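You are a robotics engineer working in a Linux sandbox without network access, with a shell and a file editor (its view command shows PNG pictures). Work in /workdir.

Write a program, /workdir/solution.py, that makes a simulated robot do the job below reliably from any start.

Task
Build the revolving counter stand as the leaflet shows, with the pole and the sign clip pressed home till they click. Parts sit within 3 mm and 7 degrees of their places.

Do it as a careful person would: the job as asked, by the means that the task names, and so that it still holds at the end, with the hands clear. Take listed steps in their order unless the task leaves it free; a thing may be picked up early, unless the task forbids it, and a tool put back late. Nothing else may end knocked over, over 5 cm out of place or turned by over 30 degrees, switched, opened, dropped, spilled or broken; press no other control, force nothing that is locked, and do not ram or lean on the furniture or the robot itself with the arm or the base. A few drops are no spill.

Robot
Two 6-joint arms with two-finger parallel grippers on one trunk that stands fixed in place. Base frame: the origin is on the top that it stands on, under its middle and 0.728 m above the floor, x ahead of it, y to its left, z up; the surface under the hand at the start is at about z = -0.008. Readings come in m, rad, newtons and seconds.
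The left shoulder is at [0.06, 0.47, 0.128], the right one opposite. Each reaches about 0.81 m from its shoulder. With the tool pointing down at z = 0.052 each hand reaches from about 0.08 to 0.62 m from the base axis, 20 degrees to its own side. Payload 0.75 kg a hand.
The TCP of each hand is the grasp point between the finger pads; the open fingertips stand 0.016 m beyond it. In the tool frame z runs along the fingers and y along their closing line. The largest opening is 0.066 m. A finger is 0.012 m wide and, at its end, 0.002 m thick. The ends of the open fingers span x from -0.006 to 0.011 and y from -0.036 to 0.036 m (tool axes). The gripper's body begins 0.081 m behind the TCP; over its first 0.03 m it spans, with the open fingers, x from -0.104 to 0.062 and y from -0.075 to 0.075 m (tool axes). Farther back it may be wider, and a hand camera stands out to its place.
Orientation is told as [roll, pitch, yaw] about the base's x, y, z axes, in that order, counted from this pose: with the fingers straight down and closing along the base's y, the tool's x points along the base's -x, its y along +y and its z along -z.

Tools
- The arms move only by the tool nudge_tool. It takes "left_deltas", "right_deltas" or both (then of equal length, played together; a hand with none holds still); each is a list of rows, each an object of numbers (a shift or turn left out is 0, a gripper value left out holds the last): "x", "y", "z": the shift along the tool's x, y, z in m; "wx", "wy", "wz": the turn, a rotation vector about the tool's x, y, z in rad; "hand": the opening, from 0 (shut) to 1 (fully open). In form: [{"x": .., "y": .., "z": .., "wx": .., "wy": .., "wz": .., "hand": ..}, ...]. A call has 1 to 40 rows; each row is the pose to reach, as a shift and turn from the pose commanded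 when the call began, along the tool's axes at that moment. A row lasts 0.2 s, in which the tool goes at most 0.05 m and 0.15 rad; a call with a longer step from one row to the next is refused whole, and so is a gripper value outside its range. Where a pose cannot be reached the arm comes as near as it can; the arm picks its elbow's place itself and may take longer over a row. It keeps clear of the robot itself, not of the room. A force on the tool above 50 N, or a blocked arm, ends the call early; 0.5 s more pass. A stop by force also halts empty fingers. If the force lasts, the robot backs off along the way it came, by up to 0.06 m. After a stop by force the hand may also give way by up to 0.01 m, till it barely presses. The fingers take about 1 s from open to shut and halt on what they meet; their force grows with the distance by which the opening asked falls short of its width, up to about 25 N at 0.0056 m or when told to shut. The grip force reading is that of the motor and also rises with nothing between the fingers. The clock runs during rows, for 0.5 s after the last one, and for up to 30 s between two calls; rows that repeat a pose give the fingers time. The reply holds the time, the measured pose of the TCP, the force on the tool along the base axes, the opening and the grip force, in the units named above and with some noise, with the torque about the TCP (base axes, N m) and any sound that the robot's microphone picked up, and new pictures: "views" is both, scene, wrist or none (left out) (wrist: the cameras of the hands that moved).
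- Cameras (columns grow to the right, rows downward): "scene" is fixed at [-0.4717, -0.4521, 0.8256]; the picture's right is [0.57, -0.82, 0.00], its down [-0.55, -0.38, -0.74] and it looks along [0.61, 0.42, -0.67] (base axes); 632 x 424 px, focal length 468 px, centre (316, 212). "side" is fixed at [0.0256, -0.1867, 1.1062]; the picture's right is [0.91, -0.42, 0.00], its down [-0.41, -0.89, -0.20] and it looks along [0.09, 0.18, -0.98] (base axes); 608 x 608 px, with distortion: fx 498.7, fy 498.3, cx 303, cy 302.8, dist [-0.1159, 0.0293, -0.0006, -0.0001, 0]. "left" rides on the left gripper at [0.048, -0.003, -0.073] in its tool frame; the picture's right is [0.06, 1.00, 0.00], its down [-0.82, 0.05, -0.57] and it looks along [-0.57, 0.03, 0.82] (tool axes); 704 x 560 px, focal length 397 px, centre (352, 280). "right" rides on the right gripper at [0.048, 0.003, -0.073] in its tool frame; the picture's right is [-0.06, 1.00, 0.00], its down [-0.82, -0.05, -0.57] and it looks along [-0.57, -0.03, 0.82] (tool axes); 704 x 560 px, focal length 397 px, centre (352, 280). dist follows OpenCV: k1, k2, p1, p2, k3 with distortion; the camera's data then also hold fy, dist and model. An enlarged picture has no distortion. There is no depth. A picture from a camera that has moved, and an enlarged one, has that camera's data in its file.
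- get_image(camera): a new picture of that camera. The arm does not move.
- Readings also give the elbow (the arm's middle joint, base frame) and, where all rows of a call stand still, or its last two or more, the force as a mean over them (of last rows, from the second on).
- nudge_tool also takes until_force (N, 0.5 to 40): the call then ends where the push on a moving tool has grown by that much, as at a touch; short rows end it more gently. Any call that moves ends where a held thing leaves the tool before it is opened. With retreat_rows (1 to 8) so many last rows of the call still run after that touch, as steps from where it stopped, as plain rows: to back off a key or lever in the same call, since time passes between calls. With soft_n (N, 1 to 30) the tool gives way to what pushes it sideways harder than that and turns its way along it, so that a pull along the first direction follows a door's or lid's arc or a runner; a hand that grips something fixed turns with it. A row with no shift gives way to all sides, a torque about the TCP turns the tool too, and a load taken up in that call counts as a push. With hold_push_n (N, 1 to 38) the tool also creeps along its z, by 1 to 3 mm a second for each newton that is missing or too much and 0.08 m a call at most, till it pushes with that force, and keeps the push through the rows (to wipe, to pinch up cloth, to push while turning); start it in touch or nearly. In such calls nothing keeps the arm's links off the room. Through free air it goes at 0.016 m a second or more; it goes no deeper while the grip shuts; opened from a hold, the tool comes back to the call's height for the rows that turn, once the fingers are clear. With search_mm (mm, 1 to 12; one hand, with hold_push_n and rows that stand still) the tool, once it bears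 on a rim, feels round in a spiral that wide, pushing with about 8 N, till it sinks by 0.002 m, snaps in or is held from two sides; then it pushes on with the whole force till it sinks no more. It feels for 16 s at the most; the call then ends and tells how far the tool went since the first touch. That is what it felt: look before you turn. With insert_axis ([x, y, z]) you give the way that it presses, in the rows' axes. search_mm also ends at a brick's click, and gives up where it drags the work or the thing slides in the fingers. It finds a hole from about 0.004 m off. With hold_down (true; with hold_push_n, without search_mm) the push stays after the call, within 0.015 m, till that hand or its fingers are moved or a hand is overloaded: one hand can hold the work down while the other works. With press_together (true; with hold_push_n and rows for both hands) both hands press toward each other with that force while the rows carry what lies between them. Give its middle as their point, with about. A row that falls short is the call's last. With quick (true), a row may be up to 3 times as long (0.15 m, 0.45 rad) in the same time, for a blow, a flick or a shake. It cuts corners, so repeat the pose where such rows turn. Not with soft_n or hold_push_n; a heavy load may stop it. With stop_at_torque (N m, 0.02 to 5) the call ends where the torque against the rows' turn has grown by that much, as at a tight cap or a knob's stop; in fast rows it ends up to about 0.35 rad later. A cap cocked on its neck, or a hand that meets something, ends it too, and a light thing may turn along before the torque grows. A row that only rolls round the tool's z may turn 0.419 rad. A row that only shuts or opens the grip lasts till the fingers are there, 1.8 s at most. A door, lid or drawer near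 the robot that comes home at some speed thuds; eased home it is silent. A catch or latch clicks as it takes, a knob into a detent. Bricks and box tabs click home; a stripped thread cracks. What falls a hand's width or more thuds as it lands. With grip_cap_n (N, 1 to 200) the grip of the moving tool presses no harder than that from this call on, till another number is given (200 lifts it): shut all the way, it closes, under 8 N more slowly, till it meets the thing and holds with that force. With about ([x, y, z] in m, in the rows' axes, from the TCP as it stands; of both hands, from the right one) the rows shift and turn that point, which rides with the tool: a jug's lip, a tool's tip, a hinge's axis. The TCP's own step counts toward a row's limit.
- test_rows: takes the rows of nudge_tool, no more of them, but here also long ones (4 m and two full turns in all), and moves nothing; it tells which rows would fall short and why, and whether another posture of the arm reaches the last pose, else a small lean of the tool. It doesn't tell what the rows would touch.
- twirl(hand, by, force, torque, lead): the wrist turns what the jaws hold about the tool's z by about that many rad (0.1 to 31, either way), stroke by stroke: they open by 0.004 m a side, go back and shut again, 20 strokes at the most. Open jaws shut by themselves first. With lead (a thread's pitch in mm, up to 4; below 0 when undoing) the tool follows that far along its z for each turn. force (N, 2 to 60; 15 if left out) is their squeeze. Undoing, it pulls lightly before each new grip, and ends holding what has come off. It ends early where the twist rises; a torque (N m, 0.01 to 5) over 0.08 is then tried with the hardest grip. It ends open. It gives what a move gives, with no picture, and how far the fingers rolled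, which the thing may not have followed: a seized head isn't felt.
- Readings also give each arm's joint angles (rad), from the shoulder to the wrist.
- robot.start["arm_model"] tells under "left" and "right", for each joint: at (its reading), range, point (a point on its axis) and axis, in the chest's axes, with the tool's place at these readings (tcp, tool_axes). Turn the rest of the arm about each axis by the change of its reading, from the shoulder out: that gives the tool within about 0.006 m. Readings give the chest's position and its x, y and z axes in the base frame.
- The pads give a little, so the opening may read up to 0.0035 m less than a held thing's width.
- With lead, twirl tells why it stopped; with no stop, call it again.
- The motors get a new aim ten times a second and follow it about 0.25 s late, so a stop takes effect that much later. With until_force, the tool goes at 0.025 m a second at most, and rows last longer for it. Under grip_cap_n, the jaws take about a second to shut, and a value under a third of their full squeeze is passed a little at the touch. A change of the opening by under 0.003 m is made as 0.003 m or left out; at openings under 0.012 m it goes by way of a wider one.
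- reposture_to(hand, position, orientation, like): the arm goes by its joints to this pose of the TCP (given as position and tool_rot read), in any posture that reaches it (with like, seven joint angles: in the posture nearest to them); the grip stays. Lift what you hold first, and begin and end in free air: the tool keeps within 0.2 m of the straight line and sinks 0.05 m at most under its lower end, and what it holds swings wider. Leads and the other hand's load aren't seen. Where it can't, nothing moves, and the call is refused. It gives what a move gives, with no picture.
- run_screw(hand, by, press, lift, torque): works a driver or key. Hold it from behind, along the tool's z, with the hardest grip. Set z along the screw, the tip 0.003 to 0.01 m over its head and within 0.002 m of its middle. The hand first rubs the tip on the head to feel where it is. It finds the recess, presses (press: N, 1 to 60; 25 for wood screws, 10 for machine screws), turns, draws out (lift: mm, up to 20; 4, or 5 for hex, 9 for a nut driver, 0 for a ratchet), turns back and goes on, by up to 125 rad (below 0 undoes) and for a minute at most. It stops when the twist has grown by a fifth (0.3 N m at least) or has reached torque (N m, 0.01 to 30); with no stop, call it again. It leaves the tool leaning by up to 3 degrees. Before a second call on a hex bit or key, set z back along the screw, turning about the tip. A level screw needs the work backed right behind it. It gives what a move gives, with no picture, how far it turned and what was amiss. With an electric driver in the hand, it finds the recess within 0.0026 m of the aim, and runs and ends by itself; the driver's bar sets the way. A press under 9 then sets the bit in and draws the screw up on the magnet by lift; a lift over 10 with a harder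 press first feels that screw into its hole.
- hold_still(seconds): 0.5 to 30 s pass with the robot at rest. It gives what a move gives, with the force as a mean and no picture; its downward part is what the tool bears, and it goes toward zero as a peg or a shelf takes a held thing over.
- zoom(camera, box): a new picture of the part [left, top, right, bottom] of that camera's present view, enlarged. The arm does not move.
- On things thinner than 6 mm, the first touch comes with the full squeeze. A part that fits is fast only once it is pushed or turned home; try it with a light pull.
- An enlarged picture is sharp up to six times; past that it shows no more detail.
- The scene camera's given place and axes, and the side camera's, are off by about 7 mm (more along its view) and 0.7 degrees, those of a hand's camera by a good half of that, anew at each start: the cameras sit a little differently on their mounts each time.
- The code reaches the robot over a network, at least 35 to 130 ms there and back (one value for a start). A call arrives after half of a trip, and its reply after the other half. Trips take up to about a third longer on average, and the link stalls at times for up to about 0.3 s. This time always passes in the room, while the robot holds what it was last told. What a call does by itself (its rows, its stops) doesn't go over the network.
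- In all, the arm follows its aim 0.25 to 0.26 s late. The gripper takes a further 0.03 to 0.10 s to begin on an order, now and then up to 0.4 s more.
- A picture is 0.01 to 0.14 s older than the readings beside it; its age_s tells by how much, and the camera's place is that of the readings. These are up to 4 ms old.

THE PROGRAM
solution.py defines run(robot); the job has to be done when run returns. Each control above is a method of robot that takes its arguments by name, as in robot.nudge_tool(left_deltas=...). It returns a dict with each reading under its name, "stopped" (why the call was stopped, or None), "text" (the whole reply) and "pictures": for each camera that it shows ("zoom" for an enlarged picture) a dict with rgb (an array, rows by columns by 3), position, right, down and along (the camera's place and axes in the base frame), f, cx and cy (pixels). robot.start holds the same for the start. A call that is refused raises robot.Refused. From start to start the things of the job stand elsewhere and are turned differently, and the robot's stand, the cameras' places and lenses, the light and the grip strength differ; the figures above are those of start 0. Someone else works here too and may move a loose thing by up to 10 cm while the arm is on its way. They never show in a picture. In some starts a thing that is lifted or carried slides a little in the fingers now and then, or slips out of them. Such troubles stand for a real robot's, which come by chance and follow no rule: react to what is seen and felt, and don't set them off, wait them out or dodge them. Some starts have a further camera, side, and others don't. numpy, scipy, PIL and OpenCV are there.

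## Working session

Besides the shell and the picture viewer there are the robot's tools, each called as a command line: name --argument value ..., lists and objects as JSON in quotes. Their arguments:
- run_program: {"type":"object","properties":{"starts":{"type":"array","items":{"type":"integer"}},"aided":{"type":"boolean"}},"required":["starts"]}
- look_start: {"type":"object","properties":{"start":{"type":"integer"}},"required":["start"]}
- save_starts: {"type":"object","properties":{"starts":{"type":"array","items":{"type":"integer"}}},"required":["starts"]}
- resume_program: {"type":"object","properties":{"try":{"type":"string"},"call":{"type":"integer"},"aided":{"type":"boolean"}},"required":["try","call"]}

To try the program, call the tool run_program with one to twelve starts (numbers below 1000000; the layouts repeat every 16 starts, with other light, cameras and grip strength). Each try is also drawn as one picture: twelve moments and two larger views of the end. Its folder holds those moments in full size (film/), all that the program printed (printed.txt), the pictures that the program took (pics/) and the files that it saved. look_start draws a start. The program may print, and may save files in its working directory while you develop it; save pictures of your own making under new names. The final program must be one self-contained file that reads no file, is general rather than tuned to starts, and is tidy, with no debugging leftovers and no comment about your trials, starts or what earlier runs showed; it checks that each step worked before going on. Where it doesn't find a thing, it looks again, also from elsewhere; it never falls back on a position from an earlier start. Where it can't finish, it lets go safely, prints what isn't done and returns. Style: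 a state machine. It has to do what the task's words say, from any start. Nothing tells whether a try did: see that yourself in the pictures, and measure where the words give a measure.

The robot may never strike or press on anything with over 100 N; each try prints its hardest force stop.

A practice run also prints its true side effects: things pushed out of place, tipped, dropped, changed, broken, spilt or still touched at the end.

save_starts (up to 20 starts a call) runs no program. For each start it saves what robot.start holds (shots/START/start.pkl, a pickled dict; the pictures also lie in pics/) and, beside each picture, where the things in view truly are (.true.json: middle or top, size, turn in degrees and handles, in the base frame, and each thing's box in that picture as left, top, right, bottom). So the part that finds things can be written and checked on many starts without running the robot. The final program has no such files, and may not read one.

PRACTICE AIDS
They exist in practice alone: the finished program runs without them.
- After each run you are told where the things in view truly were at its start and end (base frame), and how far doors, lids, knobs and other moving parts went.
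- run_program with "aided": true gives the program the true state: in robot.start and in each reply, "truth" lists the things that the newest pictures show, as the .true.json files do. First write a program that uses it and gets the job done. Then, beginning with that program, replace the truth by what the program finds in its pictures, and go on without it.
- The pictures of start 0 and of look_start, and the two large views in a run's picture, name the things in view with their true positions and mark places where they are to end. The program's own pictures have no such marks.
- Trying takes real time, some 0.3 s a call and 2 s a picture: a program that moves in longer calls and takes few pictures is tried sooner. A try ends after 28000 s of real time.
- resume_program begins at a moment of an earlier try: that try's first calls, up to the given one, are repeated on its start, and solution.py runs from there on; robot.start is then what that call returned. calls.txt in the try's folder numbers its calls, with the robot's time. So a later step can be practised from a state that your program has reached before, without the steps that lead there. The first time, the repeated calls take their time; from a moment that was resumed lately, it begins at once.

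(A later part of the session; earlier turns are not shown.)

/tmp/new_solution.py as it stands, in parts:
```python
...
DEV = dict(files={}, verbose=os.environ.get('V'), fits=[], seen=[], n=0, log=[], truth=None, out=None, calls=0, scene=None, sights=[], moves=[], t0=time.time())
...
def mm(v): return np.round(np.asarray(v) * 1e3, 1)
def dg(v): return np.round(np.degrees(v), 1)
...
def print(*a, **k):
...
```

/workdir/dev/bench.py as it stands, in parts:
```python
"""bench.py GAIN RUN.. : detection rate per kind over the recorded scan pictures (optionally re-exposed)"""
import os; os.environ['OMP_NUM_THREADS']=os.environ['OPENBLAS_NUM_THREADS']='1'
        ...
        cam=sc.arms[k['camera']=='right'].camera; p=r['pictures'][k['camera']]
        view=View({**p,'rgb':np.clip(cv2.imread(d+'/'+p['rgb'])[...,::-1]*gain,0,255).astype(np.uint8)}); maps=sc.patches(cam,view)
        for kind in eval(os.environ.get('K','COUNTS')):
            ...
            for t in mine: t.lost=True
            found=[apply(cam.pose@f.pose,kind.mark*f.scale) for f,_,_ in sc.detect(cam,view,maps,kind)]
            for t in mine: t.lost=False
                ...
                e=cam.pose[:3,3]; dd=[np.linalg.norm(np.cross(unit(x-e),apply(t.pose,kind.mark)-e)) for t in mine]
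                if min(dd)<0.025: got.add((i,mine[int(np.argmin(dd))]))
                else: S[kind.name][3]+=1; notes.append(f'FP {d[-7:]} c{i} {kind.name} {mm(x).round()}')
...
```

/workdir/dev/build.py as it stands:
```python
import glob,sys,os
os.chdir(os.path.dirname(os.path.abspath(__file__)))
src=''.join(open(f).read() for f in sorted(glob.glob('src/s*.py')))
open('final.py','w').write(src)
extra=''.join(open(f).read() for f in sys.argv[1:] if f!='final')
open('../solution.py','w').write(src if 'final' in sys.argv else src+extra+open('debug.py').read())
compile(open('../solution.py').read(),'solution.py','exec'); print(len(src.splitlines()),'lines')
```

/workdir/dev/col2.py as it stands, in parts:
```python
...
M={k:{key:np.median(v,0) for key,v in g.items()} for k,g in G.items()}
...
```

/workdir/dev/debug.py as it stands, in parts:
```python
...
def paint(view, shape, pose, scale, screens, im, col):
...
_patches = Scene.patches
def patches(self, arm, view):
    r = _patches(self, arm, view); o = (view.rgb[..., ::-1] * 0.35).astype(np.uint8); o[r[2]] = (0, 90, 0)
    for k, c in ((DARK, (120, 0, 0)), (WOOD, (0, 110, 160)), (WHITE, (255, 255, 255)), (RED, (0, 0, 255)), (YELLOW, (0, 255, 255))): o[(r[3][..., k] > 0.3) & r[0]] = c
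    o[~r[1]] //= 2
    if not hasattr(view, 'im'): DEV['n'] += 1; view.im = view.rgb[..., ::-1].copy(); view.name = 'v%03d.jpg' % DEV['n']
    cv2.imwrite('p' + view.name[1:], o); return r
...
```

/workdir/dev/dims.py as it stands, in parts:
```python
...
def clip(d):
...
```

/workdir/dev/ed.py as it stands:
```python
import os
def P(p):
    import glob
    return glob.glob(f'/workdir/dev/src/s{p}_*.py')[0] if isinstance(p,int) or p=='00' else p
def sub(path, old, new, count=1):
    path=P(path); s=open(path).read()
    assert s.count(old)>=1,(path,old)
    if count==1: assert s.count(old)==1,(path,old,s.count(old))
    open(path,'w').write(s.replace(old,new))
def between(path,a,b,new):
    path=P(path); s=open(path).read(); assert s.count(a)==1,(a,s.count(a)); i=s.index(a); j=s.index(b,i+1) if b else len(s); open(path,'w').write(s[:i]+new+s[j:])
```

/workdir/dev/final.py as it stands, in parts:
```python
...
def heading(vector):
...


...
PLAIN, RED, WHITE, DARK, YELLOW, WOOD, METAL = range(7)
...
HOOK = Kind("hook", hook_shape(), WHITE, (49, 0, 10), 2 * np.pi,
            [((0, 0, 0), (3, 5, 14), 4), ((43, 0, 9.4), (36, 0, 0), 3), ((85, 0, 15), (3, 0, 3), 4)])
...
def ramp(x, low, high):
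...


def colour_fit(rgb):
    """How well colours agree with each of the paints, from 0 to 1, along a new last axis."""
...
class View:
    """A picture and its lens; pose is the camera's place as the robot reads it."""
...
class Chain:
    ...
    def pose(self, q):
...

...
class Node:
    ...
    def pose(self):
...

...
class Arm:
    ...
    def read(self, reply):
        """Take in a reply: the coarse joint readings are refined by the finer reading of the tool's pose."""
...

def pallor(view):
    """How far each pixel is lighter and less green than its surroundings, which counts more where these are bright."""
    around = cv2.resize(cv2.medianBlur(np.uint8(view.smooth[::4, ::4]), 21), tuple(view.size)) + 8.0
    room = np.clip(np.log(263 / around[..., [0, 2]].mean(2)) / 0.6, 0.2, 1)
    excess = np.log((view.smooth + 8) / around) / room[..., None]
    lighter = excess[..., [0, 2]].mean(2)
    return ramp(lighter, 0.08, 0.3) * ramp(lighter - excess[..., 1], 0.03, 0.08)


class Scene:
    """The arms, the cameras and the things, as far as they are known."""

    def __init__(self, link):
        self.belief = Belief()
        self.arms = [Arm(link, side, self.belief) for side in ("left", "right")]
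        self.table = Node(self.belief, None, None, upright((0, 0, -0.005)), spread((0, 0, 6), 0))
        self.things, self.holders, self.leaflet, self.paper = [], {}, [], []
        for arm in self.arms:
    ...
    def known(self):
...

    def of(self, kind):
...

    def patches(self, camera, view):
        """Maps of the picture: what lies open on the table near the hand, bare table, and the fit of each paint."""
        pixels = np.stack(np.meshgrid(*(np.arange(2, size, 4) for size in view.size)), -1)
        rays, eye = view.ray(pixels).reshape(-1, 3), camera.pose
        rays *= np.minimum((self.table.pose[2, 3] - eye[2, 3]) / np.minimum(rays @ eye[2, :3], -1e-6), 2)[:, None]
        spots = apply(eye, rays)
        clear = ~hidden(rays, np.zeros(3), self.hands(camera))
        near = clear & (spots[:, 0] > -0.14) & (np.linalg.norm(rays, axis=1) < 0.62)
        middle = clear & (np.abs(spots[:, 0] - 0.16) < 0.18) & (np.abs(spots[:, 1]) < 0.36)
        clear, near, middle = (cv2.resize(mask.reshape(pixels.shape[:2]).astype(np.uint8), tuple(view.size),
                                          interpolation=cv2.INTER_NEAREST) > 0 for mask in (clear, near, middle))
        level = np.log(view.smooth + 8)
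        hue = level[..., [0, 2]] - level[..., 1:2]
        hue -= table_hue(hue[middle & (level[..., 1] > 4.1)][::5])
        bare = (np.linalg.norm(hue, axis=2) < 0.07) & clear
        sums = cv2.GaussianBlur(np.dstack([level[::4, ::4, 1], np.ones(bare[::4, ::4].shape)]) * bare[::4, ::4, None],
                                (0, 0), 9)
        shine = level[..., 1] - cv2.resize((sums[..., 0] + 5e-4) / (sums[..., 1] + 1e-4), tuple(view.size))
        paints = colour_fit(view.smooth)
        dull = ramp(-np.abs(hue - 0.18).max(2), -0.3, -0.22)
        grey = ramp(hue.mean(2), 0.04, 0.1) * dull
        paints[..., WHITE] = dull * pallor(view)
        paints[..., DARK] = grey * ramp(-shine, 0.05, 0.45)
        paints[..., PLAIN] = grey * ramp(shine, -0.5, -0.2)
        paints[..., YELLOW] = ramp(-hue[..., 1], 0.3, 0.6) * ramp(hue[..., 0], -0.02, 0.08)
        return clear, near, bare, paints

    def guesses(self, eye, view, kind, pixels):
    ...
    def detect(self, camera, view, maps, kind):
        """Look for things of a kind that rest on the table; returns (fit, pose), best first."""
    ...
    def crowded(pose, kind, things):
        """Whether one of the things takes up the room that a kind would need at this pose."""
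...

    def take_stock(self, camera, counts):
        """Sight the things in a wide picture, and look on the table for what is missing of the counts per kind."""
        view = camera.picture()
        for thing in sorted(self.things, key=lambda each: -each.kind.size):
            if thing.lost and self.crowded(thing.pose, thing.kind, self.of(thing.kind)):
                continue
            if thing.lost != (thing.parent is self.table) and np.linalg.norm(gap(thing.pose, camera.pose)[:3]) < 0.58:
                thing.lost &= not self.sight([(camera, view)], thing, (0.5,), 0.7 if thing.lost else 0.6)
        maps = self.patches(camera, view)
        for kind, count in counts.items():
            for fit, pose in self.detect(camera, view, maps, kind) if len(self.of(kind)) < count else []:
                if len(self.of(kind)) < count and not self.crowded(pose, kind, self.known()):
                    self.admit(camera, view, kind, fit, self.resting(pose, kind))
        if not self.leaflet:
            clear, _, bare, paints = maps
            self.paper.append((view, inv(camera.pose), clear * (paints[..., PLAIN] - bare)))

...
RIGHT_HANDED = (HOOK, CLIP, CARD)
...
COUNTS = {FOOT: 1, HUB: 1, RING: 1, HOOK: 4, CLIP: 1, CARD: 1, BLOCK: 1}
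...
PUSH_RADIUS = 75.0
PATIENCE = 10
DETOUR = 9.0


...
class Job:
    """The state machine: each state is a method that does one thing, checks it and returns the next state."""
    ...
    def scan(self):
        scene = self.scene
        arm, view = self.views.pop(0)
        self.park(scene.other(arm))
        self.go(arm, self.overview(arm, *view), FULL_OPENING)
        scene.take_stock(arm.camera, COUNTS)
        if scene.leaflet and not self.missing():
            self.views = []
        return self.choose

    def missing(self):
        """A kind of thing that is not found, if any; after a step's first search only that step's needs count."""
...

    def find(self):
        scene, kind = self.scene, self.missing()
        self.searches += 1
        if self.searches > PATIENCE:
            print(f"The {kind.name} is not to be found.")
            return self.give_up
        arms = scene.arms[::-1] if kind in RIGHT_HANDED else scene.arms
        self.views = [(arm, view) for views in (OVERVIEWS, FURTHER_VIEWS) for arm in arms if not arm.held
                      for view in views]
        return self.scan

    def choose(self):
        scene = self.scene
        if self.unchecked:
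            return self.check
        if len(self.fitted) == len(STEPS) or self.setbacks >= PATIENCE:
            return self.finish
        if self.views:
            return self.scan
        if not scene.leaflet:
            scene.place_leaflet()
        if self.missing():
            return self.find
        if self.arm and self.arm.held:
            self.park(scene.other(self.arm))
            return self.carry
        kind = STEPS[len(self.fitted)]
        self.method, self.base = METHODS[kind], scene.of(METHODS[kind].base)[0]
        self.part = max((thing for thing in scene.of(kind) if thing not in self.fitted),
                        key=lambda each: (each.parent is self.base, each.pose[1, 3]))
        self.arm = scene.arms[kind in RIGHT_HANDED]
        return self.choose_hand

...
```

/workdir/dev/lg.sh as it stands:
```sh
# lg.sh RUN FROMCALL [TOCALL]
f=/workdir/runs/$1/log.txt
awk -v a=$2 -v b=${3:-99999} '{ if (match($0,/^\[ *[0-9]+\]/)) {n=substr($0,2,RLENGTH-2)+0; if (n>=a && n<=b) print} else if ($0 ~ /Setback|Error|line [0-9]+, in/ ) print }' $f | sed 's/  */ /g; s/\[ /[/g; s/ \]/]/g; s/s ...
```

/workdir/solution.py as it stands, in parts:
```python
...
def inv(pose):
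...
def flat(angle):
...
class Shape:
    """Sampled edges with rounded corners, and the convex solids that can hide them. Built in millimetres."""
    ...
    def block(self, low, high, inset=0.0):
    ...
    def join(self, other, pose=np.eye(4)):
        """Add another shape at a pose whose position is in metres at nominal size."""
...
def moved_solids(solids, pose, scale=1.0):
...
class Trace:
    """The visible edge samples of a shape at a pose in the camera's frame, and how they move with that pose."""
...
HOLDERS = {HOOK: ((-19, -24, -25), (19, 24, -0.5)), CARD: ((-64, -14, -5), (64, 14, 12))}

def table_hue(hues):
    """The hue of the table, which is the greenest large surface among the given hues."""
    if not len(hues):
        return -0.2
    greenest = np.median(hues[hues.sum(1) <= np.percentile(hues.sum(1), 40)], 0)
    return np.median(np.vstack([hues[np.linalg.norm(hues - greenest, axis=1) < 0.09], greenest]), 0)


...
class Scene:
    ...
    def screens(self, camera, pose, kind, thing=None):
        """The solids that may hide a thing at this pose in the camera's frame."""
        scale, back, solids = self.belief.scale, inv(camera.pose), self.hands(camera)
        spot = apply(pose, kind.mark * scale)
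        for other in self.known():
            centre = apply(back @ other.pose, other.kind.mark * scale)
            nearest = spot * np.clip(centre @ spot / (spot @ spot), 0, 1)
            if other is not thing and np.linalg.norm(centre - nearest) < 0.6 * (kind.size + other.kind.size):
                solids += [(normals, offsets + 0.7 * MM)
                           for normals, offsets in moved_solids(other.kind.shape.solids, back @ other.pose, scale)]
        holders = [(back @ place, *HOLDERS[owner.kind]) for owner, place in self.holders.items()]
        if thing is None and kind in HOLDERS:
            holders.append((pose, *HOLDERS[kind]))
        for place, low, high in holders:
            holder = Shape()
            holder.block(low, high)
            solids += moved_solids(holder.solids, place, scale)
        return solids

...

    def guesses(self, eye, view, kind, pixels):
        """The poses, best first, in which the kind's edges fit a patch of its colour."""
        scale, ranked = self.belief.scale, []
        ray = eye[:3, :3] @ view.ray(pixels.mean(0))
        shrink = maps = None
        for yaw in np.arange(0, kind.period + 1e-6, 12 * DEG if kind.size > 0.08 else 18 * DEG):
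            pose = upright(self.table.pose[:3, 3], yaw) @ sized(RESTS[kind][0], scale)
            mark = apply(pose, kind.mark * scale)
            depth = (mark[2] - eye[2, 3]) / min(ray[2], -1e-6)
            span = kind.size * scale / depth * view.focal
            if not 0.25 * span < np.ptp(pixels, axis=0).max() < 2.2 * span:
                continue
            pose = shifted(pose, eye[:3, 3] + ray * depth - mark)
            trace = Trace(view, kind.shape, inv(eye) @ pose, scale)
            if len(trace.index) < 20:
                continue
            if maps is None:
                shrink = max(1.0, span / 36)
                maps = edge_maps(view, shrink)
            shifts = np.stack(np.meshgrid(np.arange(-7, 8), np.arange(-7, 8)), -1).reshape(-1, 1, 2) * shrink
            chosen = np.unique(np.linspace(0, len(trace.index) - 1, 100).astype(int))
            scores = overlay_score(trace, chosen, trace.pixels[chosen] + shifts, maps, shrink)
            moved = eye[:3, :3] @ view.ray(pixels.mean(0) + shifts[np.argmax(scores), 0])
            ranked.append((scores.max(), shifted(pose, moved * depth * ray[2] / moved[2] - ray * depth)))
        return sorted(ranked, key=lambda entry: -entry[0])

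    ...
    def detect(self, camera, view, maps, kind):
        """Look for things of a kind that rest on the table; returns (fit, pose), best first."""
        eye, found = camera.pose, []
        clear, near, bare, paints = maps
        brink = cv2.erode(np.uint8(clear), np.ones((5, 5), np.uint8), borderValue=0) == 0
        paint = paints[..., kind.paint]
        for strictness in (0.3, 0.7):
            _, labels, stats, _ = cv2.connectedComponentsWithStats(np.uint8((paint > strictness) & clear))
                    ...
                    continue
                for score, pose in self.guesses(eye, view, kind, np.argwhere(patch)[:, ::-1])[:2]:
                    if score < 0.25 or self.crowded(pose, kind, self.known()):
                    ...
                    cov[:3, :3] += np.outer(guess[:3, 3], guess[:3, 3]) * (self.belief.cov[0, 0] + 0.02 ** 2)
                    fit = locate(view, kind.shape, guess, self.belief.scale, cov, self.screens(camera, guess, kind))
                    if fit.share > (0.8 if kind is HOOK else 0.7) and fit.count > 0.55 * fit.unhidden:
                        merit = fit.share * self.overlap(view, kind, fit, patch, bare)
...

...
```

```bash
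cd /workdir/dev; cat >> col2.py <<'E'
exec(open('final.py').read())
for k,p in (('hub',RED),('sign clip',RED),("pole's block",WOOD),('foot',DARK)):
    v=sorted((float(colour_fit(c)[p]),key,c.round().astype(int).tolist(),[round(float(colour_fit(x)[p]),1) for x in G[k][key]]) for key,c in M[k].items())[:6]
    print(k,['%.2f %s %s %s'%x for x in v])
E
python3 col2.py | tail -4
```

```text
hub ['0.50 81l [254, 196, 187] [0.5, 0.5]', '0.80 88l [229, 172, 172] [0.8]', '0.81 56l [250, 183, 176] [0.8]', '0.87 2l [217, 161, 176] [1.0, 0.0]', '1.00 104l [235, 142, 138] [1.0, 1.0]', '1.00 106l [253, 76, 55] [1.0]']
sign clip ['0.47 83l [128, 78, 50] [0.6, 0.0, 1.0, 0.3, 0.0, 1.0]', '0.48 88l [137, 102, 91] [0.5]', '0.62 120l [109, 80, 76] [0.6]', '0.72 104l [131, 78, 52] [0.7]', '0.81 2l [164, 108, 88] [1.0, 0.6]', '0.84 115l [128, 77, 55] [0.8, 0.2, 1.0]']
pole's block ['0.40 84l [168, 140, 131] [0.5, 0.6, 0.4, 0.0]', '0.49 120l [122, 116, 92] [0.4, 0.5]', '0.67 114l [165, 141, 120] [0.7, 0.8, 0.7]', '0.79 81l [208, 183, 148] [0.7, 0.9, 1.0]', '0.79 116l [136, 118, 96] [0.8, 0.9, 0.8]', '0.80 72l [128, 115, 90] [0.8, 0.8]']
foot ['1.00 104l [55, 54, 50] [1.0, 1.0, 1.0]', '1.00 104r [52, 48, 47] [1.0, 1.0, 1.0]', '1.00 106l [63, 63, 70] [1.0, 1.0, 1.0]', '1.00 106r [60, 62, 58] [1.0, 1.0, 1.0]', '1.00 111l [68, 67, 68] [1.0, 1.0, 1.0]', '1.00 111r [76, 81, 82] [1.0, 1.0]']
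```

```bash
cd /workdir/dev; python3 - <<'E'
from ed import *
between(65, 'def pallor', 'class Scene', '''def pallor(view):
    """How far each pixel is lighter than its surroundings, and less green than these unless it is overexposed."""
    around = cv2.resize(cv2.medianBlur(np.uint8(view.smooth[::4, ::4]), 21), tuple(view.size)) + 8.0
    room = np.clip(np.log(263 / around[..., [0, 2]].mean(2)) / 0.6, 0.2, 1)
    excess = np.log((view.smooth + 8) / around) / room[..., None]
    lighter = excess[..., [0, 2]].mean(2)
    pale = np.maximum(ramp(lighter - excess[..., 1], 0.02, 0.07), ramp(view.smooth.max(2), 235, 248))
    return ramp(lighter, 0.08, 0.3) * pale


''')
sub(65, '''        paints[..., YELLOW] =''', '''        paints[..., WOOD] = ramp(hue[..., 0] - hue[..., 1], 0.1, 0.28) * ramp(-abs(hue[..., 0] - 0.4), -0.36, -0.26)
        paints[..., YELLOW] =''')
sub(65, '''    def take_stock(self, camera, counts):
        """Sight the things in a wide picture, and look on the table for what is missing of the counts per kind."""
''', '''    def take_stock(self, camera, counts, keenness):
        """Sight the things in a wide picture, and look on the table for what is missing of the counts per kind."""
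''')
sub(65, 'maps = self.patches(camera, view)', 'maps = self.patches(camera, view, keenness)')
sub(65, '''    def patches(self, camera, view):
        """Maps of the picture: what lies open on the table near the hand, bare table, and the fit of each paint."""
''', '''    def patches(self, camera, view, keenness):
        """Maps of the picture: what lies open on the table near the hand, bare table, and the fit of each paint.

        keenness: from 1 up; the higher, the fainter the colours that count
        """
''')
sub(65, 'return clear, near, bare, paints\n', 'return clear, near, bare, np.minimum(paints * keenness, 1)\n')
sub(70, 'scene.take_stock(arm.camera, COUNTS)', 'scene.take_stock(arm.camera, COUNTS, max(self.searches, 1))')
between(70, '    def find(self):', '    def choose(self):', '''    def find(self):
        """Look the table over again; each further search looks from other places and heeds fainter colours."""
        scene, kind = self.scene, self.missing()
        self.searches += 1
        if self.searches > SEARCHES:
            print(f"The {kind.name} is not to be found.")
            return self.give_up
        arms = scene.arms[::-1] if kind in RIGHT_HANDED else scene.arms
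        sway = np.array([0.02, 8, 25, 6]) * (self.searches > 1)
        self.views = [(arm, view + self.random.uniform(-sway, sway))
                      for views in (OVERVIEWS, FURTHER_VIEWS) for arm in arms if not arm.held for view in views]
        return self.scan

''')
sub(70, 'PATIENCE = 10\n', 'PATIENCE = 10\nSEARCHES = 7\n')
sub('debug.py', 'def patches(self, arm, view):\n    r = _patches(self, arm, view)', 'def patches(self, arm, view, k):\n    r = _patches(self, arm, view, k)')
sub('bench.py', 'sc.patches(cam,view)', "sc.patches(cam,view,float(os.environ.get('KEEN',1)))")
sub('bench.py', 'for f,_,_ in', 'for f,_ in')
sub('bench.py', 'if min(dd)<0.025', 'if dd and min(dd)<0.025')
sub('bench.py', 'log[:N]', 'log[:min(N,40)]')
E
python3 build.py; export K='(RING,HOOK,BLOCK)'; (python3 bench.py 1 034 035_start9 028 > /tmp/a.txt 2>&1 & KEEN=4 python3 bench.py 1 034 035_start9 028 > /tmp/b.txt 2>&1; wait); cat /tmp/a.txt /tmp/b.txt
```

```text
2190 lines
gain [1. 1. 1.] [hits,never,once,FP] {'hook': [226, 0, 7, 7], 'bearing ring': [49, 0, 1, 2], "pole's block": [48, 0, 0, 0]} 334s
FP tart115 c7 hook [  76. -139.   16.]; FP tart115 c9 hook [  78. -140.   16.]; FP tart115 c9 hook [  78. -140.   16.]; FP tart115 c13 hook [  72. -140.   16.]; FP tart115 c13 hook [  72. -140.   16.]; FP tart115 c20 hook [  77. -145.   15.]; FP tart115 c20 hook [  77. -145.   15.]; FP _start9 c18 bearing ring [ 58. 273.  15.]; FP _start9 c28 bearing ring [ 58. 272.  12.]
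gain [1. 1. 1.] [hits,never,once,FP] {'hook': [215, 1, 11, 7], 'bearing ring': [49, 0, 1, 2], "pole's block": [47, 0, 0, 0]} 429s
FP tart115 c7 hook [  76. -139.   16.]; FP tart115 c9 hook [  78. -140.   16.]; FP tart115 c9 hook [  78. -140.   16.]; FP tart115 c13 hook [  72. -140.   15.]; FP tart115 c13 hook [  72. -140.   15.]; FP tart115 c20 hook [  77. -145.   16.]; FP tart115 c20 hook [  77. -145.   16.]; MISS tart117 hook; FP _start9 c18 bearing ring [ 58. 273.  15.]; FP _start9 c28 bearing ring [ 58. 272.  12.]
```

```bash
cd /workdir/dev; bash lg.sh 034_start115 0 24 | grep -i hook | head -24; bash lg.sh 034_start115 185 194
```

```text
[7] v003 r hook 0.90 n 119 sur 1.4 moved [-3.7 -15.4 1.3] [-1.1 0.4 -3.6] off [1. -3.7 1.6]
[7] v003 r hook 0.90 n 119 sur 1.1 moved [-3.7 -28.8 -2.6] [-0.5 -0.4 -3.] off [5.7 -9.2 2.5]
[7] v003 r hook 0.89 n 74 sur 0.4 moved [0.3 -15.4 0.4] [0.5 -0.3 -1.9] off [9.9 -9.6 3.3]
[7] v003 r hook 0.88 n 83 sur 0.6 moved [1.4 -18.6 0.5] [0.4 -0.4 -1.9] off [8.2 -11.5 3.]
[9] v004 r hook 0.94 n 64 sur 1.5 moved [-0.5 -1.7 3.7] [-0.2 0. -0.4] off [-11.6 1. 2.3]
[9] v004 r hook 0.81 n 44 sur 0.6 moved [0.4 -0.8 -0.1] [-0. 0.1 -0.3] off [-9.1 2.2 3.5]
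[9] v004 r hook 0.86 n 111 sur 0.7 moved [-0.4 -0.4 1.8] [0.1 0. -0.1] off [-10.7 1.3 2.4]
[13] v006 r hook 0.83 n 57 sur 1.1 moved [1.3 1.4 0.2] [-0.1 0.1 -0.7] off [-7. -1.2 -1.5]
[13] v006 r hook 0.89 n 72 sur 0.8 moved [-0.3 1. -0.9] [0. 0.1 0.1] off [-5.3 -2.4 0.6]
[13] v006 r hook 0.88 n 119 sur 0.6 moved [0. 0.5 -0.2] [0.2 0.3 -0.] off [-5.6 -1.9 -0.5]
[18] v008 l hook 0.97 n 32 sur 0.9 moved [-0.9 2. 1.3] [-0.6 0. 0.7] off [-4.8 0.2 -1.7]
[18] v008 l hook 0.96 n 29 sur 0.8 moved [-0. -0.7 -0.3] [-0.5 -0.1 1.1] off [-4. -0.5 -1.]
[20] v009 l hook 0.89 n 51 sur 1.1 moved [0.7 0.6 1.5] [-0.2 0. 1.2] off [-4.5 -1.5 -0.9]
[24] v011 l hook 0.98 n 30 sur 0.4 moved [0.6 -0.3 0.5] [0. 0. 0.1] off [-4.9 1.6 -1.6]
[24] v011 l hook 0.91 n 27 sur 1.0 moved [0.4 -0. 0.6] [-0.2 0.2 1.8] off [-4.6 0.4 -1.2]
[185] v061 r hub 0.81 n 210 sur 2.2 moved [-0.4 -1.5 -0.3] [4.7 0.1 5.4] off [-3.6 1.1 0.4]
[185] v061 r hook 0.86 n 115 sur 1.6 moved [-0.2 0.7 0.8] [-2.8 -0.1 -3.5] off [-3.9 3.4 -0.6]
[185] TRIAL hook 1 of 2 [0.84 0.86] max 0.86
[185] == choose_hand hook
[185] == approach hook
[187] v062 r hook REJECTED 0.23 merit 0.14 n 86/136
[187] NOT SEEN hook 2 of 3 [0.13 0.14 0.23] max 0.23
[187] PRINT Setback: the hook is not where it was
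[187] == recover hook
[187] == find hook
[189] v063 r sign card 0.85 n 167 sur 0.8 moved [0.8 0.1 0.4] [0.2 0. -0.9] off [-1. 0.3 2.9]
[189] v063 r hook 0.90 n 104 sur 1.6 moved [-2.1 -1.5 1.1] [0.1 -0.1 0.2] off [-3.6 -0.3 -2.2]
[189] v063 r hook 0.87 n 116 sur 0.9 moved [-1. 0.9 0.3] [0.2 -0.1 -0.6] off [-2.9 0.4 -2.8]
[189] v063 r sign clip 0.78 n 195 sur 0.6 moved [0.5 -0.1 0.7] [-0.1 0. 0.4] off [-2.3 1.4 0.]
[189] v063 r hook 0.88 n 113 sur 1.1 moved [-1.2 0. 1.3] [-0.4 -0. -0.5] off [-3.7 1.9 -2.6]
[189] == choose_hand hook
[189] == approach hook
[191] v064 r hook 0.81 n 81 sur 2.3 moved [-2.1 -0.2 -2.8] [0.1 0.8 0.1] off [-2.7 1.5 0.4]
[191] == grasp hook
[192] glide miss [0.6 -0.7 0.4] [-0.1 0.1 -0.2] F [1.9 2. 6.]
[193] v065 r hook 0.86 n 81 sur 2.0 moved [0.5 -0.5 -1.2] [-0.1 0.4 0.3] off [-1.7 1.5 0.7]
[194] glide miss [-0.8 -0.4 0.2] [-0.2 -0.1 0.1] F [2.9 2. 5.6]
[194] settle 0 from [-0.8 -0.4 0.2] to [-0.8 -0.4 0.2] [-0.2 -0.1 0.1]
```

```bash
cd /workdir/dev; python3 - <<'E'
from ed import *
sub(65, 'if len(self.of(kind)) < count and not self.crowded(pose, kind, self.known()):', 'if len(self.of(kind)) < count and not self.crowded(camera.pose @ fit.pose, kind, self.known()):')
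E
python3 build.py; cat > e_tmp.py <<'E'
exec(open('th.py').read())
DEV['out']=sys.stdout; os.chdir('/tmp')
d='/workdir/runs/034_start115'; start,log,_=pickle.load(open(d+'/rec.pkl','rb'))
class R: pass
R.start=start; job=Job(R); sc=job.scene
for n,k,r in log[:7]:
    if 'left_position' in r: [a.read(r) for a in sc.arms]
p=r['pictures']['right']; view=View({**p,'rgb':cv2.imread(d+'/'+p['rgb'])[...,::-1].copy()}); cam=sc.arms[1].camera; cam.picture=lambda: view
_d=Scene.detect
def det(self,camera,view,maps,kind):
    r=_d(self,camera,view,maps,kind)
    for f,p in r: print(kind.name,mm(p[:3,3]),mm((camera.pose@f.pose)[:3,3]),f.share)
    return r
Scene.detect=det
sc.take_stock(cam,COUNTS,1)
for t in sc.things: print(t.kind.name,mm(t.pose[:3,3]),t.lost)
E
python3 e_tmp.py | cut -c1-150
```

```text
2190 lines
[  0]    v001 l fingers      share 0.99 n 148 surprise 1.8 moved [0. 0. 0.] [0. 0. 0.] off 
[  0]    v002 r fingers      share 0.99 n 148 surprise 2.1 moved [0. 0. 0.] [0. 0. 0.] off 
hook [  29.9 -244.4   20. ] [  27.6 -238.1  -24.7] 0.9063951855756982
hook [  29.9 -244.4   20. ] [  27.6 -238.1  -24.7] 0.9063951855723389
[  0]    v003 r hook         share 0.91 n  68 surprise 1.0 moved [-2.5 -0.5  4.2] [ 0.6  0.3 -2.3] off None
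sign clip [157.2 -55.9  -6.6] [157.  -55.2  -5.9] 0.7854649438455018
sign clip [157.7 -54.1  -6.6] [158.2 -48.6 -18.3] 0.7267649713423275
[  0]    v003 r sign clip    share 0.79 n 186 surprise 1.0 moved [ 6.2  0.  -7.5] [ 0.4 -1.7 -3.8] off None
sign card [ 231.8 -217.2   -2.6] [ 225.9 -220.8   21.9] 0.8332733552397674
sign card [ 233.6 -221.5   -2.6] [ 225.9 -220.8   21.8] 0.8312115749753154
[  0]    v003 r sign card    share 0.83 n 218 surprise 3.8 moved [ 2.2  0.6 -5.9] [ 3.9 -1.   4.4] off None
hook [  27.1 -246.5   20.3] False
sign clip [154.2 -64.6  -4.6] False
sign card [ 226.3 -208.6    1.3] False
```

```bash
cd /workdir/dev; python3 mont.py m.png 3 0.7 /tmp/v003.jpg /tmp/p003.jpg ../runs/034_start115/p003.jpg
```

```text
(no output)
```

View /workdir/dev/m.png

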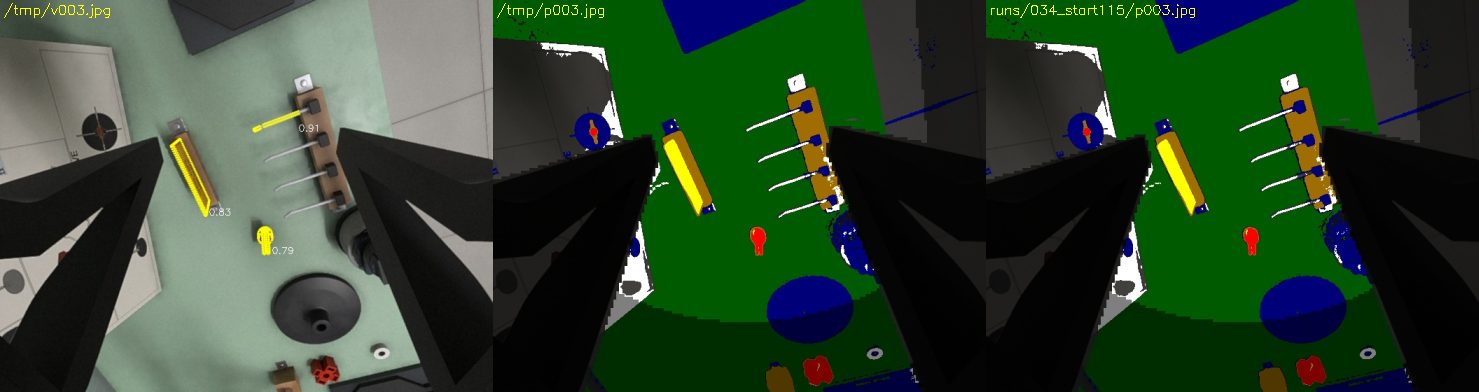

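```bash
cd /workdir/dev; cat >> e_tmp.py <<'E'
job=Job(R); sc=job.scene
for n,k,r in log[:7]:
    if 'left_position' in r: [a.read(r) for a in sc.arms]
cam=sc.arms[1].camera
_l=locate
def locate(view,shape,guess,*a):
    f=_l(view,shape,guess,*a); print('  guess',mm((cam.pose@guess)[:3,3]),dg(heading((cam.pose@guess)[:3,0])),'fit',mm((cam.pose@f.pose)[:3,3]),'%.2f'%f.share,f.count,f.unhidden); return f
_g=Scene.guesses
def g(self,*a): r=_g(self,*a); print('patch',a[-1].mean(0).round(),[round(float(x[0]),2) for x in r[:3]]); return r
Scene.guesses=g; DEV['verbose']=1
sc.detect(cam,view,sc.patches(cam,view,1),HOOK)
E
python3 e_tmp.py | cut -c1-150 | tail -42
```

```text
  guess [ 333.1 -436.5   20. ] 156.0 fit [ 370.8 -455.2  -42.9] 0.70 50 140
  guess [ 331.9 -438.6   20. ] 144.0 fit [ 368.7 -454.1  -39.8] 0.72 52 140
patch [434. 118.] []
patch [171. 168.] [0.44, 0.37, 0.32]
  guess [ 297.1 -269.9   20. ] -108.0 fit [ 282.4 -268.2   41.7] 0.57 70 156
  guess [ 289.8 -268.7   20. ] -96.0 fit [ 299.  -272.4   14.8] 0.57 73 149
patch [399. 171.] [0.4, 0.4, 0.34]
  guess [  29.9 -244.4   20. ] -0.0 fit [  27.6 -238.1  -24.7] 0.91 68 113
[  0]    v005 candidate hook share 0.91 overlap 1.00 px [442. 153.]
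  guess [  29.9 -244.4   20. ] 0.0 fit [  27.6 -238.1  -24.7] 0.91 68 113
[  0]    v005 candidate hook share 0.91 overlap 1.00 px [442. 153.]
patch [413. 216.] [0.38, 0.38, 0.37]
  guess [  25.5 -195.9   20. ] -0.0 fit [  25. -184.  -28.] 0.89 69 144
  guess [  25.5 -195.9   20. ] 0.0 fit [  25. -184.  -28.] 0.89 69 144
patch [422. 260.] [0.39, 0.38, 0.38]
  guess [  54.3 -102.3   20. ] -84.0 fit [  59.9 -111.1   37.7] 0.44 62 144
  guess [  26.  -147.2   20. ] -0.0 fit [  23.2 -130.8  -26.2] 0.90 67 146
patch [442. 296.] [0.43, 0.42, 0.39]
  guess [  50.6 -128.6   20. ] 84.0 fit [  46.9 -127.1   40.6] 0.60 98 147
  guess [ 49.8 -33.4  20. ] -84.0 fit [ 47.7 -29.2   3.4] 0.49 116 148
patch [502. 364.] [0.41, 0.35, 0.31]
  guess [ 55.7 -25.8  20. ] 120.0 fit [ 53.6 -21.5  11.8] 0.49 110 150
  guess [18.9 34.2 20. ] -60.0 fit [16.9 47.  12.9] 0.52 50 155
patch [128.  69.] [0.33, 0.29, 0.27]
  guess [ 333.6 -436.2   20. ] 156.0 fit [ 370.7 -454.8  -42.3] 0.71 52 142
  guess [ 329.6 -437.4   20. ] 144.0 fit [ 371.1 -455.8  -46. ] 0.71 50 133
patch [434. 118.] []
patch [169. 175.] [0.43, 0.37, 0.33]
  guess [ 298.5 -270.1   20. ] -108.0 fit [ 285.5 -265.5   36.4] 0.58 69 156
  guess [ 288.4 -267.9   20. ] -96.0 fit [ 290.2 -261.8   27.3] 0.54 72 151
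patch [406. 219.] [0.4, 0.38, 0.38]
  guess [  56.7 -157.9   20. ] -84.0 fit [  54.9 -145.8  -11.3] 0.42 60 141
  guess [  27.  -196.7   20. ] -0.0 fit [  25.2 -182.9  -31.8] 0.89 68 144
patch [422. 259.] [0.39, 0.38, 0.38]
  guess [  54.1 -102.4   20. ] -84.0 fit [ 54.3 -86.2   0.8] 0.46 54 150
  guess [  25.8 -147.3   20. ] -0.0 fit [  23.1 -131.1  -25.1] 0.90 68 146
patch [438. 297.] [0.38, 0.37, 0.37]
  guess [  61.1 -160.7   20. ] 96.0 fit [  57.6 -154.    -6.1] 0.40 68 148
  guess [  23.9 -100.7   20. ] -0.0 fit [ 21.1 -75.7 -30.6] 0.89 68 150
patch [489. 297.] []
hook [  29.9 -244.4   20. ] [  27.6 -238.1  -24.7] 0.9063951855756982
hook [  29.9 -244.4   20. ] [  27.6 -238.1  -24.7] 0.9063951855723389
```

```bash
cd /workdir/dev; cat >> e_tmp.py <<'E'
print('-----'); _r=refine
def refine(*a): f=_r(*a); print('      r z0 %.0f z %.0f %.2f %d'%((cam.pose@a[2])[2,3]*1e3,(cam.pose@f.pose)[2,3]*1e3,f.share,f.count)); return f
sc.detect(cam,view,sc.patches(cam,view,1),HOOK)
E
python3 e_tmp.py | cut -c1-150 | sed -n '/-----/,$p' | grep -B4 "] -0.0 fit" | head -24; python3 - <<'E'
import cv2
a=cv2.imread('/workdir/runs/034_start115/c007.png')[90:330,340:520]; b=cv2.imread('/workdir/runs/034_start115/v003.jpg')[90:330,340:520]
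cv2.imwrite('/workdir/dev/m.png',cv2.resize(cv2.hconcat([a,b]),None,fx=3,fy=3,interpolation=cv2.INTER_CUBIC))
E
```

```text
      r z0 -5 z -25 0.91 68
      r z0 -30 z -35 0.86 64
      r z0 -49 z -37 0.89 60
      r z0 20 z -26 0.90 66
  guess [  29.9 -244.4   20. ] -0.0 fit [  27.6 -238.1  -24.7] 0.91 68 113
--
      r z0 -4 z -28 0.89 69
      r z0 -24 z -35 0.86 66
      r z0 -41 z -35 0.89 63
      r z0 20 z -30 0.88 67
  guess [  25.5 -195.9   20. ] -0.0 fit [  25. -184.  -28.] 0.89 69 144
--
      r z0 -4 z -26 0.90 67
      r z0 -25 z -33 0.85 64
      r z0 -37 z -38 0.85 62
      r z0 20 z -28 0.90 66
  guess [  26.  -147.2   20. ] -0.0 fit [  23.2 -130.8  -26.2] 0.90 67 146
--
      r z0 -9 z -32 0.89 68
      r z0 -35 z -39 0.90 62
      r z0 9 z -34 0.89 66
      r z0 20 z 13 0.85 108
  guess [  27.  -196.7   20. ] -0.0 fit [  25.2 -182.9  -31.8] 0.89 68 144
--
```

View /workdir/dev/m.png

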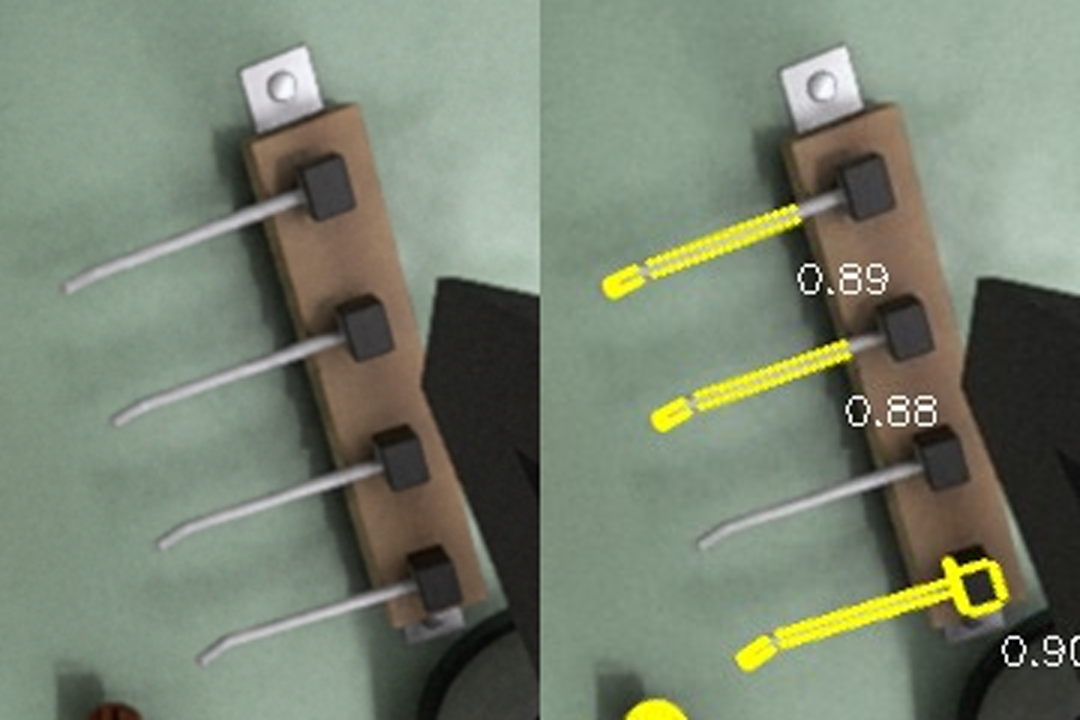

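```bash
cd /workdir/dev; cp ../solution.py /tmp/old_solution.py; python3 - <<'E'
from ed import *
between(65, '        holders = [(back @ place', '        return solids', '''        for owner, place in self.holders.items():
            solids += moved_solids(holder_shape(owner.kind).solids, back @ place, scale)
''')
sub(65, '''def table_hue(hues):''', '''def holder_shape(kind):
    """The bulk of what a kind stands in at first, if anything."""
    shape = Shape()
    if kind in HOLDERS:
        shape.block(*HOLDERS[kind])
    return shape


def table_hue(hues):''')
sub(65, 'def guesses(self, eye, view, kind, pixels):', 'def guesses(self, eye, view, kind, shape, pixels):')
sub(65, '''            trace = Trace(view, kind.shape, inv(eye) @ pose, scale)
            if len(trace.index) < 20:
''', '''            trace = Trace(view, shape, inv(eye) @ pose, scale)
            if len(trace.index) < 20 or np.any(widths(pixels) > 2.2 * widths(trace.pixels)):
''')
sub(65, 'np.ptp(pixels, axis=0).max() < 2.2 * span', 'widths(pixels).max() < 2.2 * span')
sub(65, '''def table_hue(hues):''', '''def widths(pixels):
    """How far pixels spread in each of four directions."""
    return np.ptp(pixels @ np.array([flat(k * np.pi / 4)[:2] for k in range(4)]).T, axis=0)


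def table_hue(hues):''')
sub(65, '        eye, found = camera.pose, []\n', '        eye, shape, found = camera.pose, holder_shape(kind).join(kind.shape), []\n')
sub(65, 'self.guesses(eye, view, kind, np', 'self.guesses(eye, view, kind, shape, np')
sub(65, 'fit = locate(view, kind.shape, guess, self.belief.scale, cov, self', 'fit = locate(view, shape, guess, self.belief.scale, cov, self')
sub(65, 'fit.count > 0.55 * fit.unhidden', 'fit.count > 0.6 * fit.unhidden')
E
python3 build.py; sed -i '/^job=Job(R); sc=job.scene$/,$d' e_tmp.py; python3 e_tmp.py | grep -v "^\[" ; unset K; (python3 bench.py 1 034 028 > /tmp/a.txt 2>&1 & S=/tmp/old_solution.py python3 bench.py 1 034 028 > /tmp/b.txt 2>&1; wait); cat /tmp/a.txt /tmp/b.txt | cut -c1-600
```

```text
2198 lines
hook [  26.  -147.2   20. ] [  22.4 -141.3    1.5] 0.9072579804501226
hook [  26.  -147.2   20. ] [  22.4 -141.3    1.5] 0.907257980448348
hook [ 25.6 -99.3  20. ] [ 20.3 -91.8   2.3] 0.9060475817078697
hook [  28.2 -196.8   20. ] [  24.4 -191.2   -0.4] 0.8893956051335636
hook [  29.9 -244.4   20. ] [  26.6 -241.9    1.8] 0.8879113027396586
hook [  29.9 -244.4   20. ] [  26.6 -241.9    1.8] 0.887911302738954
sign clip [177.1 -65.1  -6.8] [178.  -63.7  -8.2] 0.7820062746380307
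sign clip [177.7 -63.3  -6.8] [179.7 -57.7 -19.8] 0.7230971919918987
sign card [ 234.2 -212.8   -2.1] [ 232.5 -219.    18. ] 0.8351806419694177
sign card [ 237.4 -213.9   -2.1] [ 236.9 -216.9   16. ] 0.8115865492940054
hook [  31.4 -148.4   19.1] False
hook [  30.6 -101.4   20.4] False
hook [  32.6 -196.7   20.4] False
hook [  33.6 -244.6   20.7] False
sign clip [162.7 -62.3  -5.5] False
sign card [ 228.  -210.7    2.1] False
gain [1. 1. 1.] [hits,never,once,FP] {'hook': [210, 0, 4, 8], 'sign clip': [107, 0, 0, 0], 'sign card': [27, 1, 12, 0], 'foot': [101, 0, 0, 0], 'hub': [27, 0, 9, 0], 'bearing ring': [49, 0, 1, 0], "pole's block": [45, 0, 0, 0]} 407s
FP tart115 c7 hook [  76. -139.   17.]; FP tart115 c7 hook [  76. -139.   17.]; FP tart115 c9 hook [  78. -140.   16.]; FP tart115 c9 hook [  78. -140.   16.]; FP tart115 c13 hook [  73. -141.   17.]; FP tart115 c13 hook [  73. -141.   17.]; FP tart115 c20 hook [  77. -147.   14.]; FP tart115 c20 hook [  77. -147.   14.]; MISS tart119 sign card
gain [1. 1. 1.] [hits,never,once,FP] {'hook': [203, 0, 7, 7], 'sign clip': [107, 0, 0, 0], 'sign card': [27, 1, 12, 0], 'foot': [101, 0, 0, 0], 'hub': [27, 0, 9, 0], 'bearing ring': [49, 0, 1, 0], "pole's block": [45, 0, 0, 0]} 408s
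FP tart115 c7 hook [  76. -139.   16.]; FP tart115 c9 hook [  78. -140.   16.]; FP tart115 c9 hook [  78. -140.   16.]; FP tart115 c13 hook [  72. -140.   16.]; FP tart115 c13 hook [  72. -140.   16.]; FP tart115 c20 hook [  77. -145.   15.]; FP tart115 c20 hook [  77. -145.   15.]; MISS tart119 sign card
```

```bash
cd /workdir/dev; R=../runs/034_start119; python3 mont.py m.png 5 0.42 $R/v00[34567].jpg; for d in ../runs/034*; do awk '/== approach/{exit} /sign card/&&/share/{printf "%s:%s/%s/%s ",$3,$8,$10,$12}' $d/log.txt; grep -c "== find" $d/log.txt; done
```

```text
v005:0.88/172/3.0 v006:0.98/43/0.9 0
v005:0.85/172/3.2 v006:0.89/27/2.0 0
v003:0.91/155/2.1 v004:0.91/86/1.6 v005:0.84/135/1.8 1
v003:0.84/218/4.6 v004:0.92/154/3.0 v005:0.92/134/1.8 v006:0.90/128/1.6 2
v005:0.99/80/2.7 v006:0.98/56/0.5 0
v003:0.90/193/3.4 v004:0.95/75/0.9 v005:0.96/99/1.0 v006:0.88/64/1.1 v013:0.91/151/0.6 v014:0.93/69/0.8 v015:0.92/133/0.6 v016:0.90/40/0.7 2
v005:0.89/173/3.5 v006:0.98/46/1.1 0
v003:0.88/193/3.2 v004:0.87/53/1.2 v005:0.92/132/3.2 v006:0.85/55/1.4 0
v005:0.91/154/1.5 1
v005:0.80/193/3.6 v006:0.95/46/1.1 1
v005:0.93/80/0.4 0
v005:0.93/172/4.5 v006:0.82/40/0.8 0
```

View /workdir/dev/m.png

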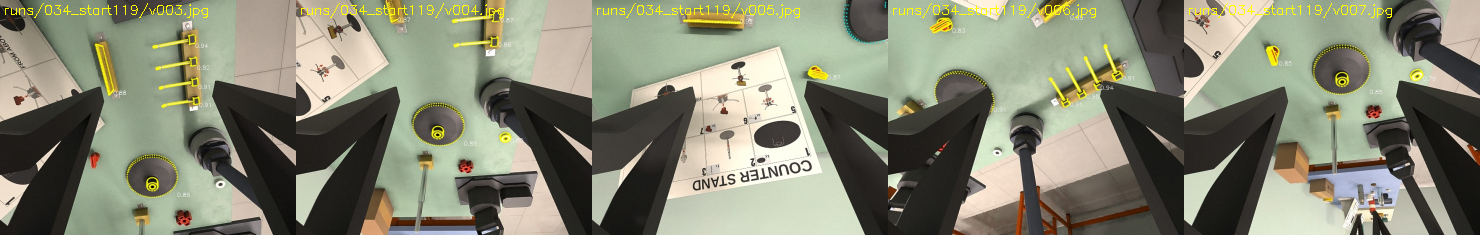

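```bash
cd /workdir/dev; python3 - <<'E'
import json,glob,numpy as np
np.set_printoptions(precision=1,suppress=True)
for n in list(range(5000,5012)):
    T={}
    for f in glob.glob(f'/workdir/shots/{n}/pics/*.true.json'):
        for e in json.load(open(f))['things']: T[e['name']]=e
    s=T['stand pole']['size'][2]/0.25; z=T['cast stand foot']['foot_top_z'][0]; c=T['sign card']
    print(n,round(s,3),np.array(c['size'])/s*1e3,c['tilt'],(np.array(c['foot_top_z'])-z)/s*1e3, end=' | ')
E
python3 - <<'E'
import cv2
R='/workdir/runs/'
ims=[]
for d,c,v,(y,x,h,w) in (('034_start115','c007.png','v003.jpg',(160,210,160,120)),('034_start119','c007.png','v003.jpg',(80,190,160,120))):
    ims+=[cv2.imread(R+d+'/'+f)[y:y+h,x:x+w] for f in (c,v)]
cv2.imwrite('/workdir/dev/m.png',cv2.resize(cv2.hconcat(ims),None,fx=3.2,fy=3.2,interpolation=cv2.INTER_CUBIC))
E
```

```text
5000 1.052 [110.3   2.9  65.6] 3 [ 5.7 71.3] | 5001 1.068 [110.5   2.8  66.5] 3 [ 4.7 71.2] | 5002 0.944 [110.2   2.1  65.7] 3 [ 5.3 71. ] | 5003 1.072 [110.1   2.8  66.2] 3 [ 4.7 70.9] | 5004 0.98 [110.2   2.   66.3] 3 [ 5.1 71.4] | 5005 0.924 [110.4   2.2  66. ] 3 [ 5.4 71.4] | 5006 0.988 [110.3   2.   65.8] 3 [ 5.1 70.9] | 5007 1.04 [109.6   1.9  66.3] 3 [ 4.8 71.2] | 5008 0.94 [110.6   2.1  66. ] 3 [ 5.3 71.3] | 5009 0.976 [110.7   2.   66.6] 3 [ 5.1 71.7] | 5010 1.036 [110.    1.9  65.6] 3 [ 5.8 71.4] | 5011 1.004 [109.6   2.   65.7] 3 [ 5.  71.7] | 
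```

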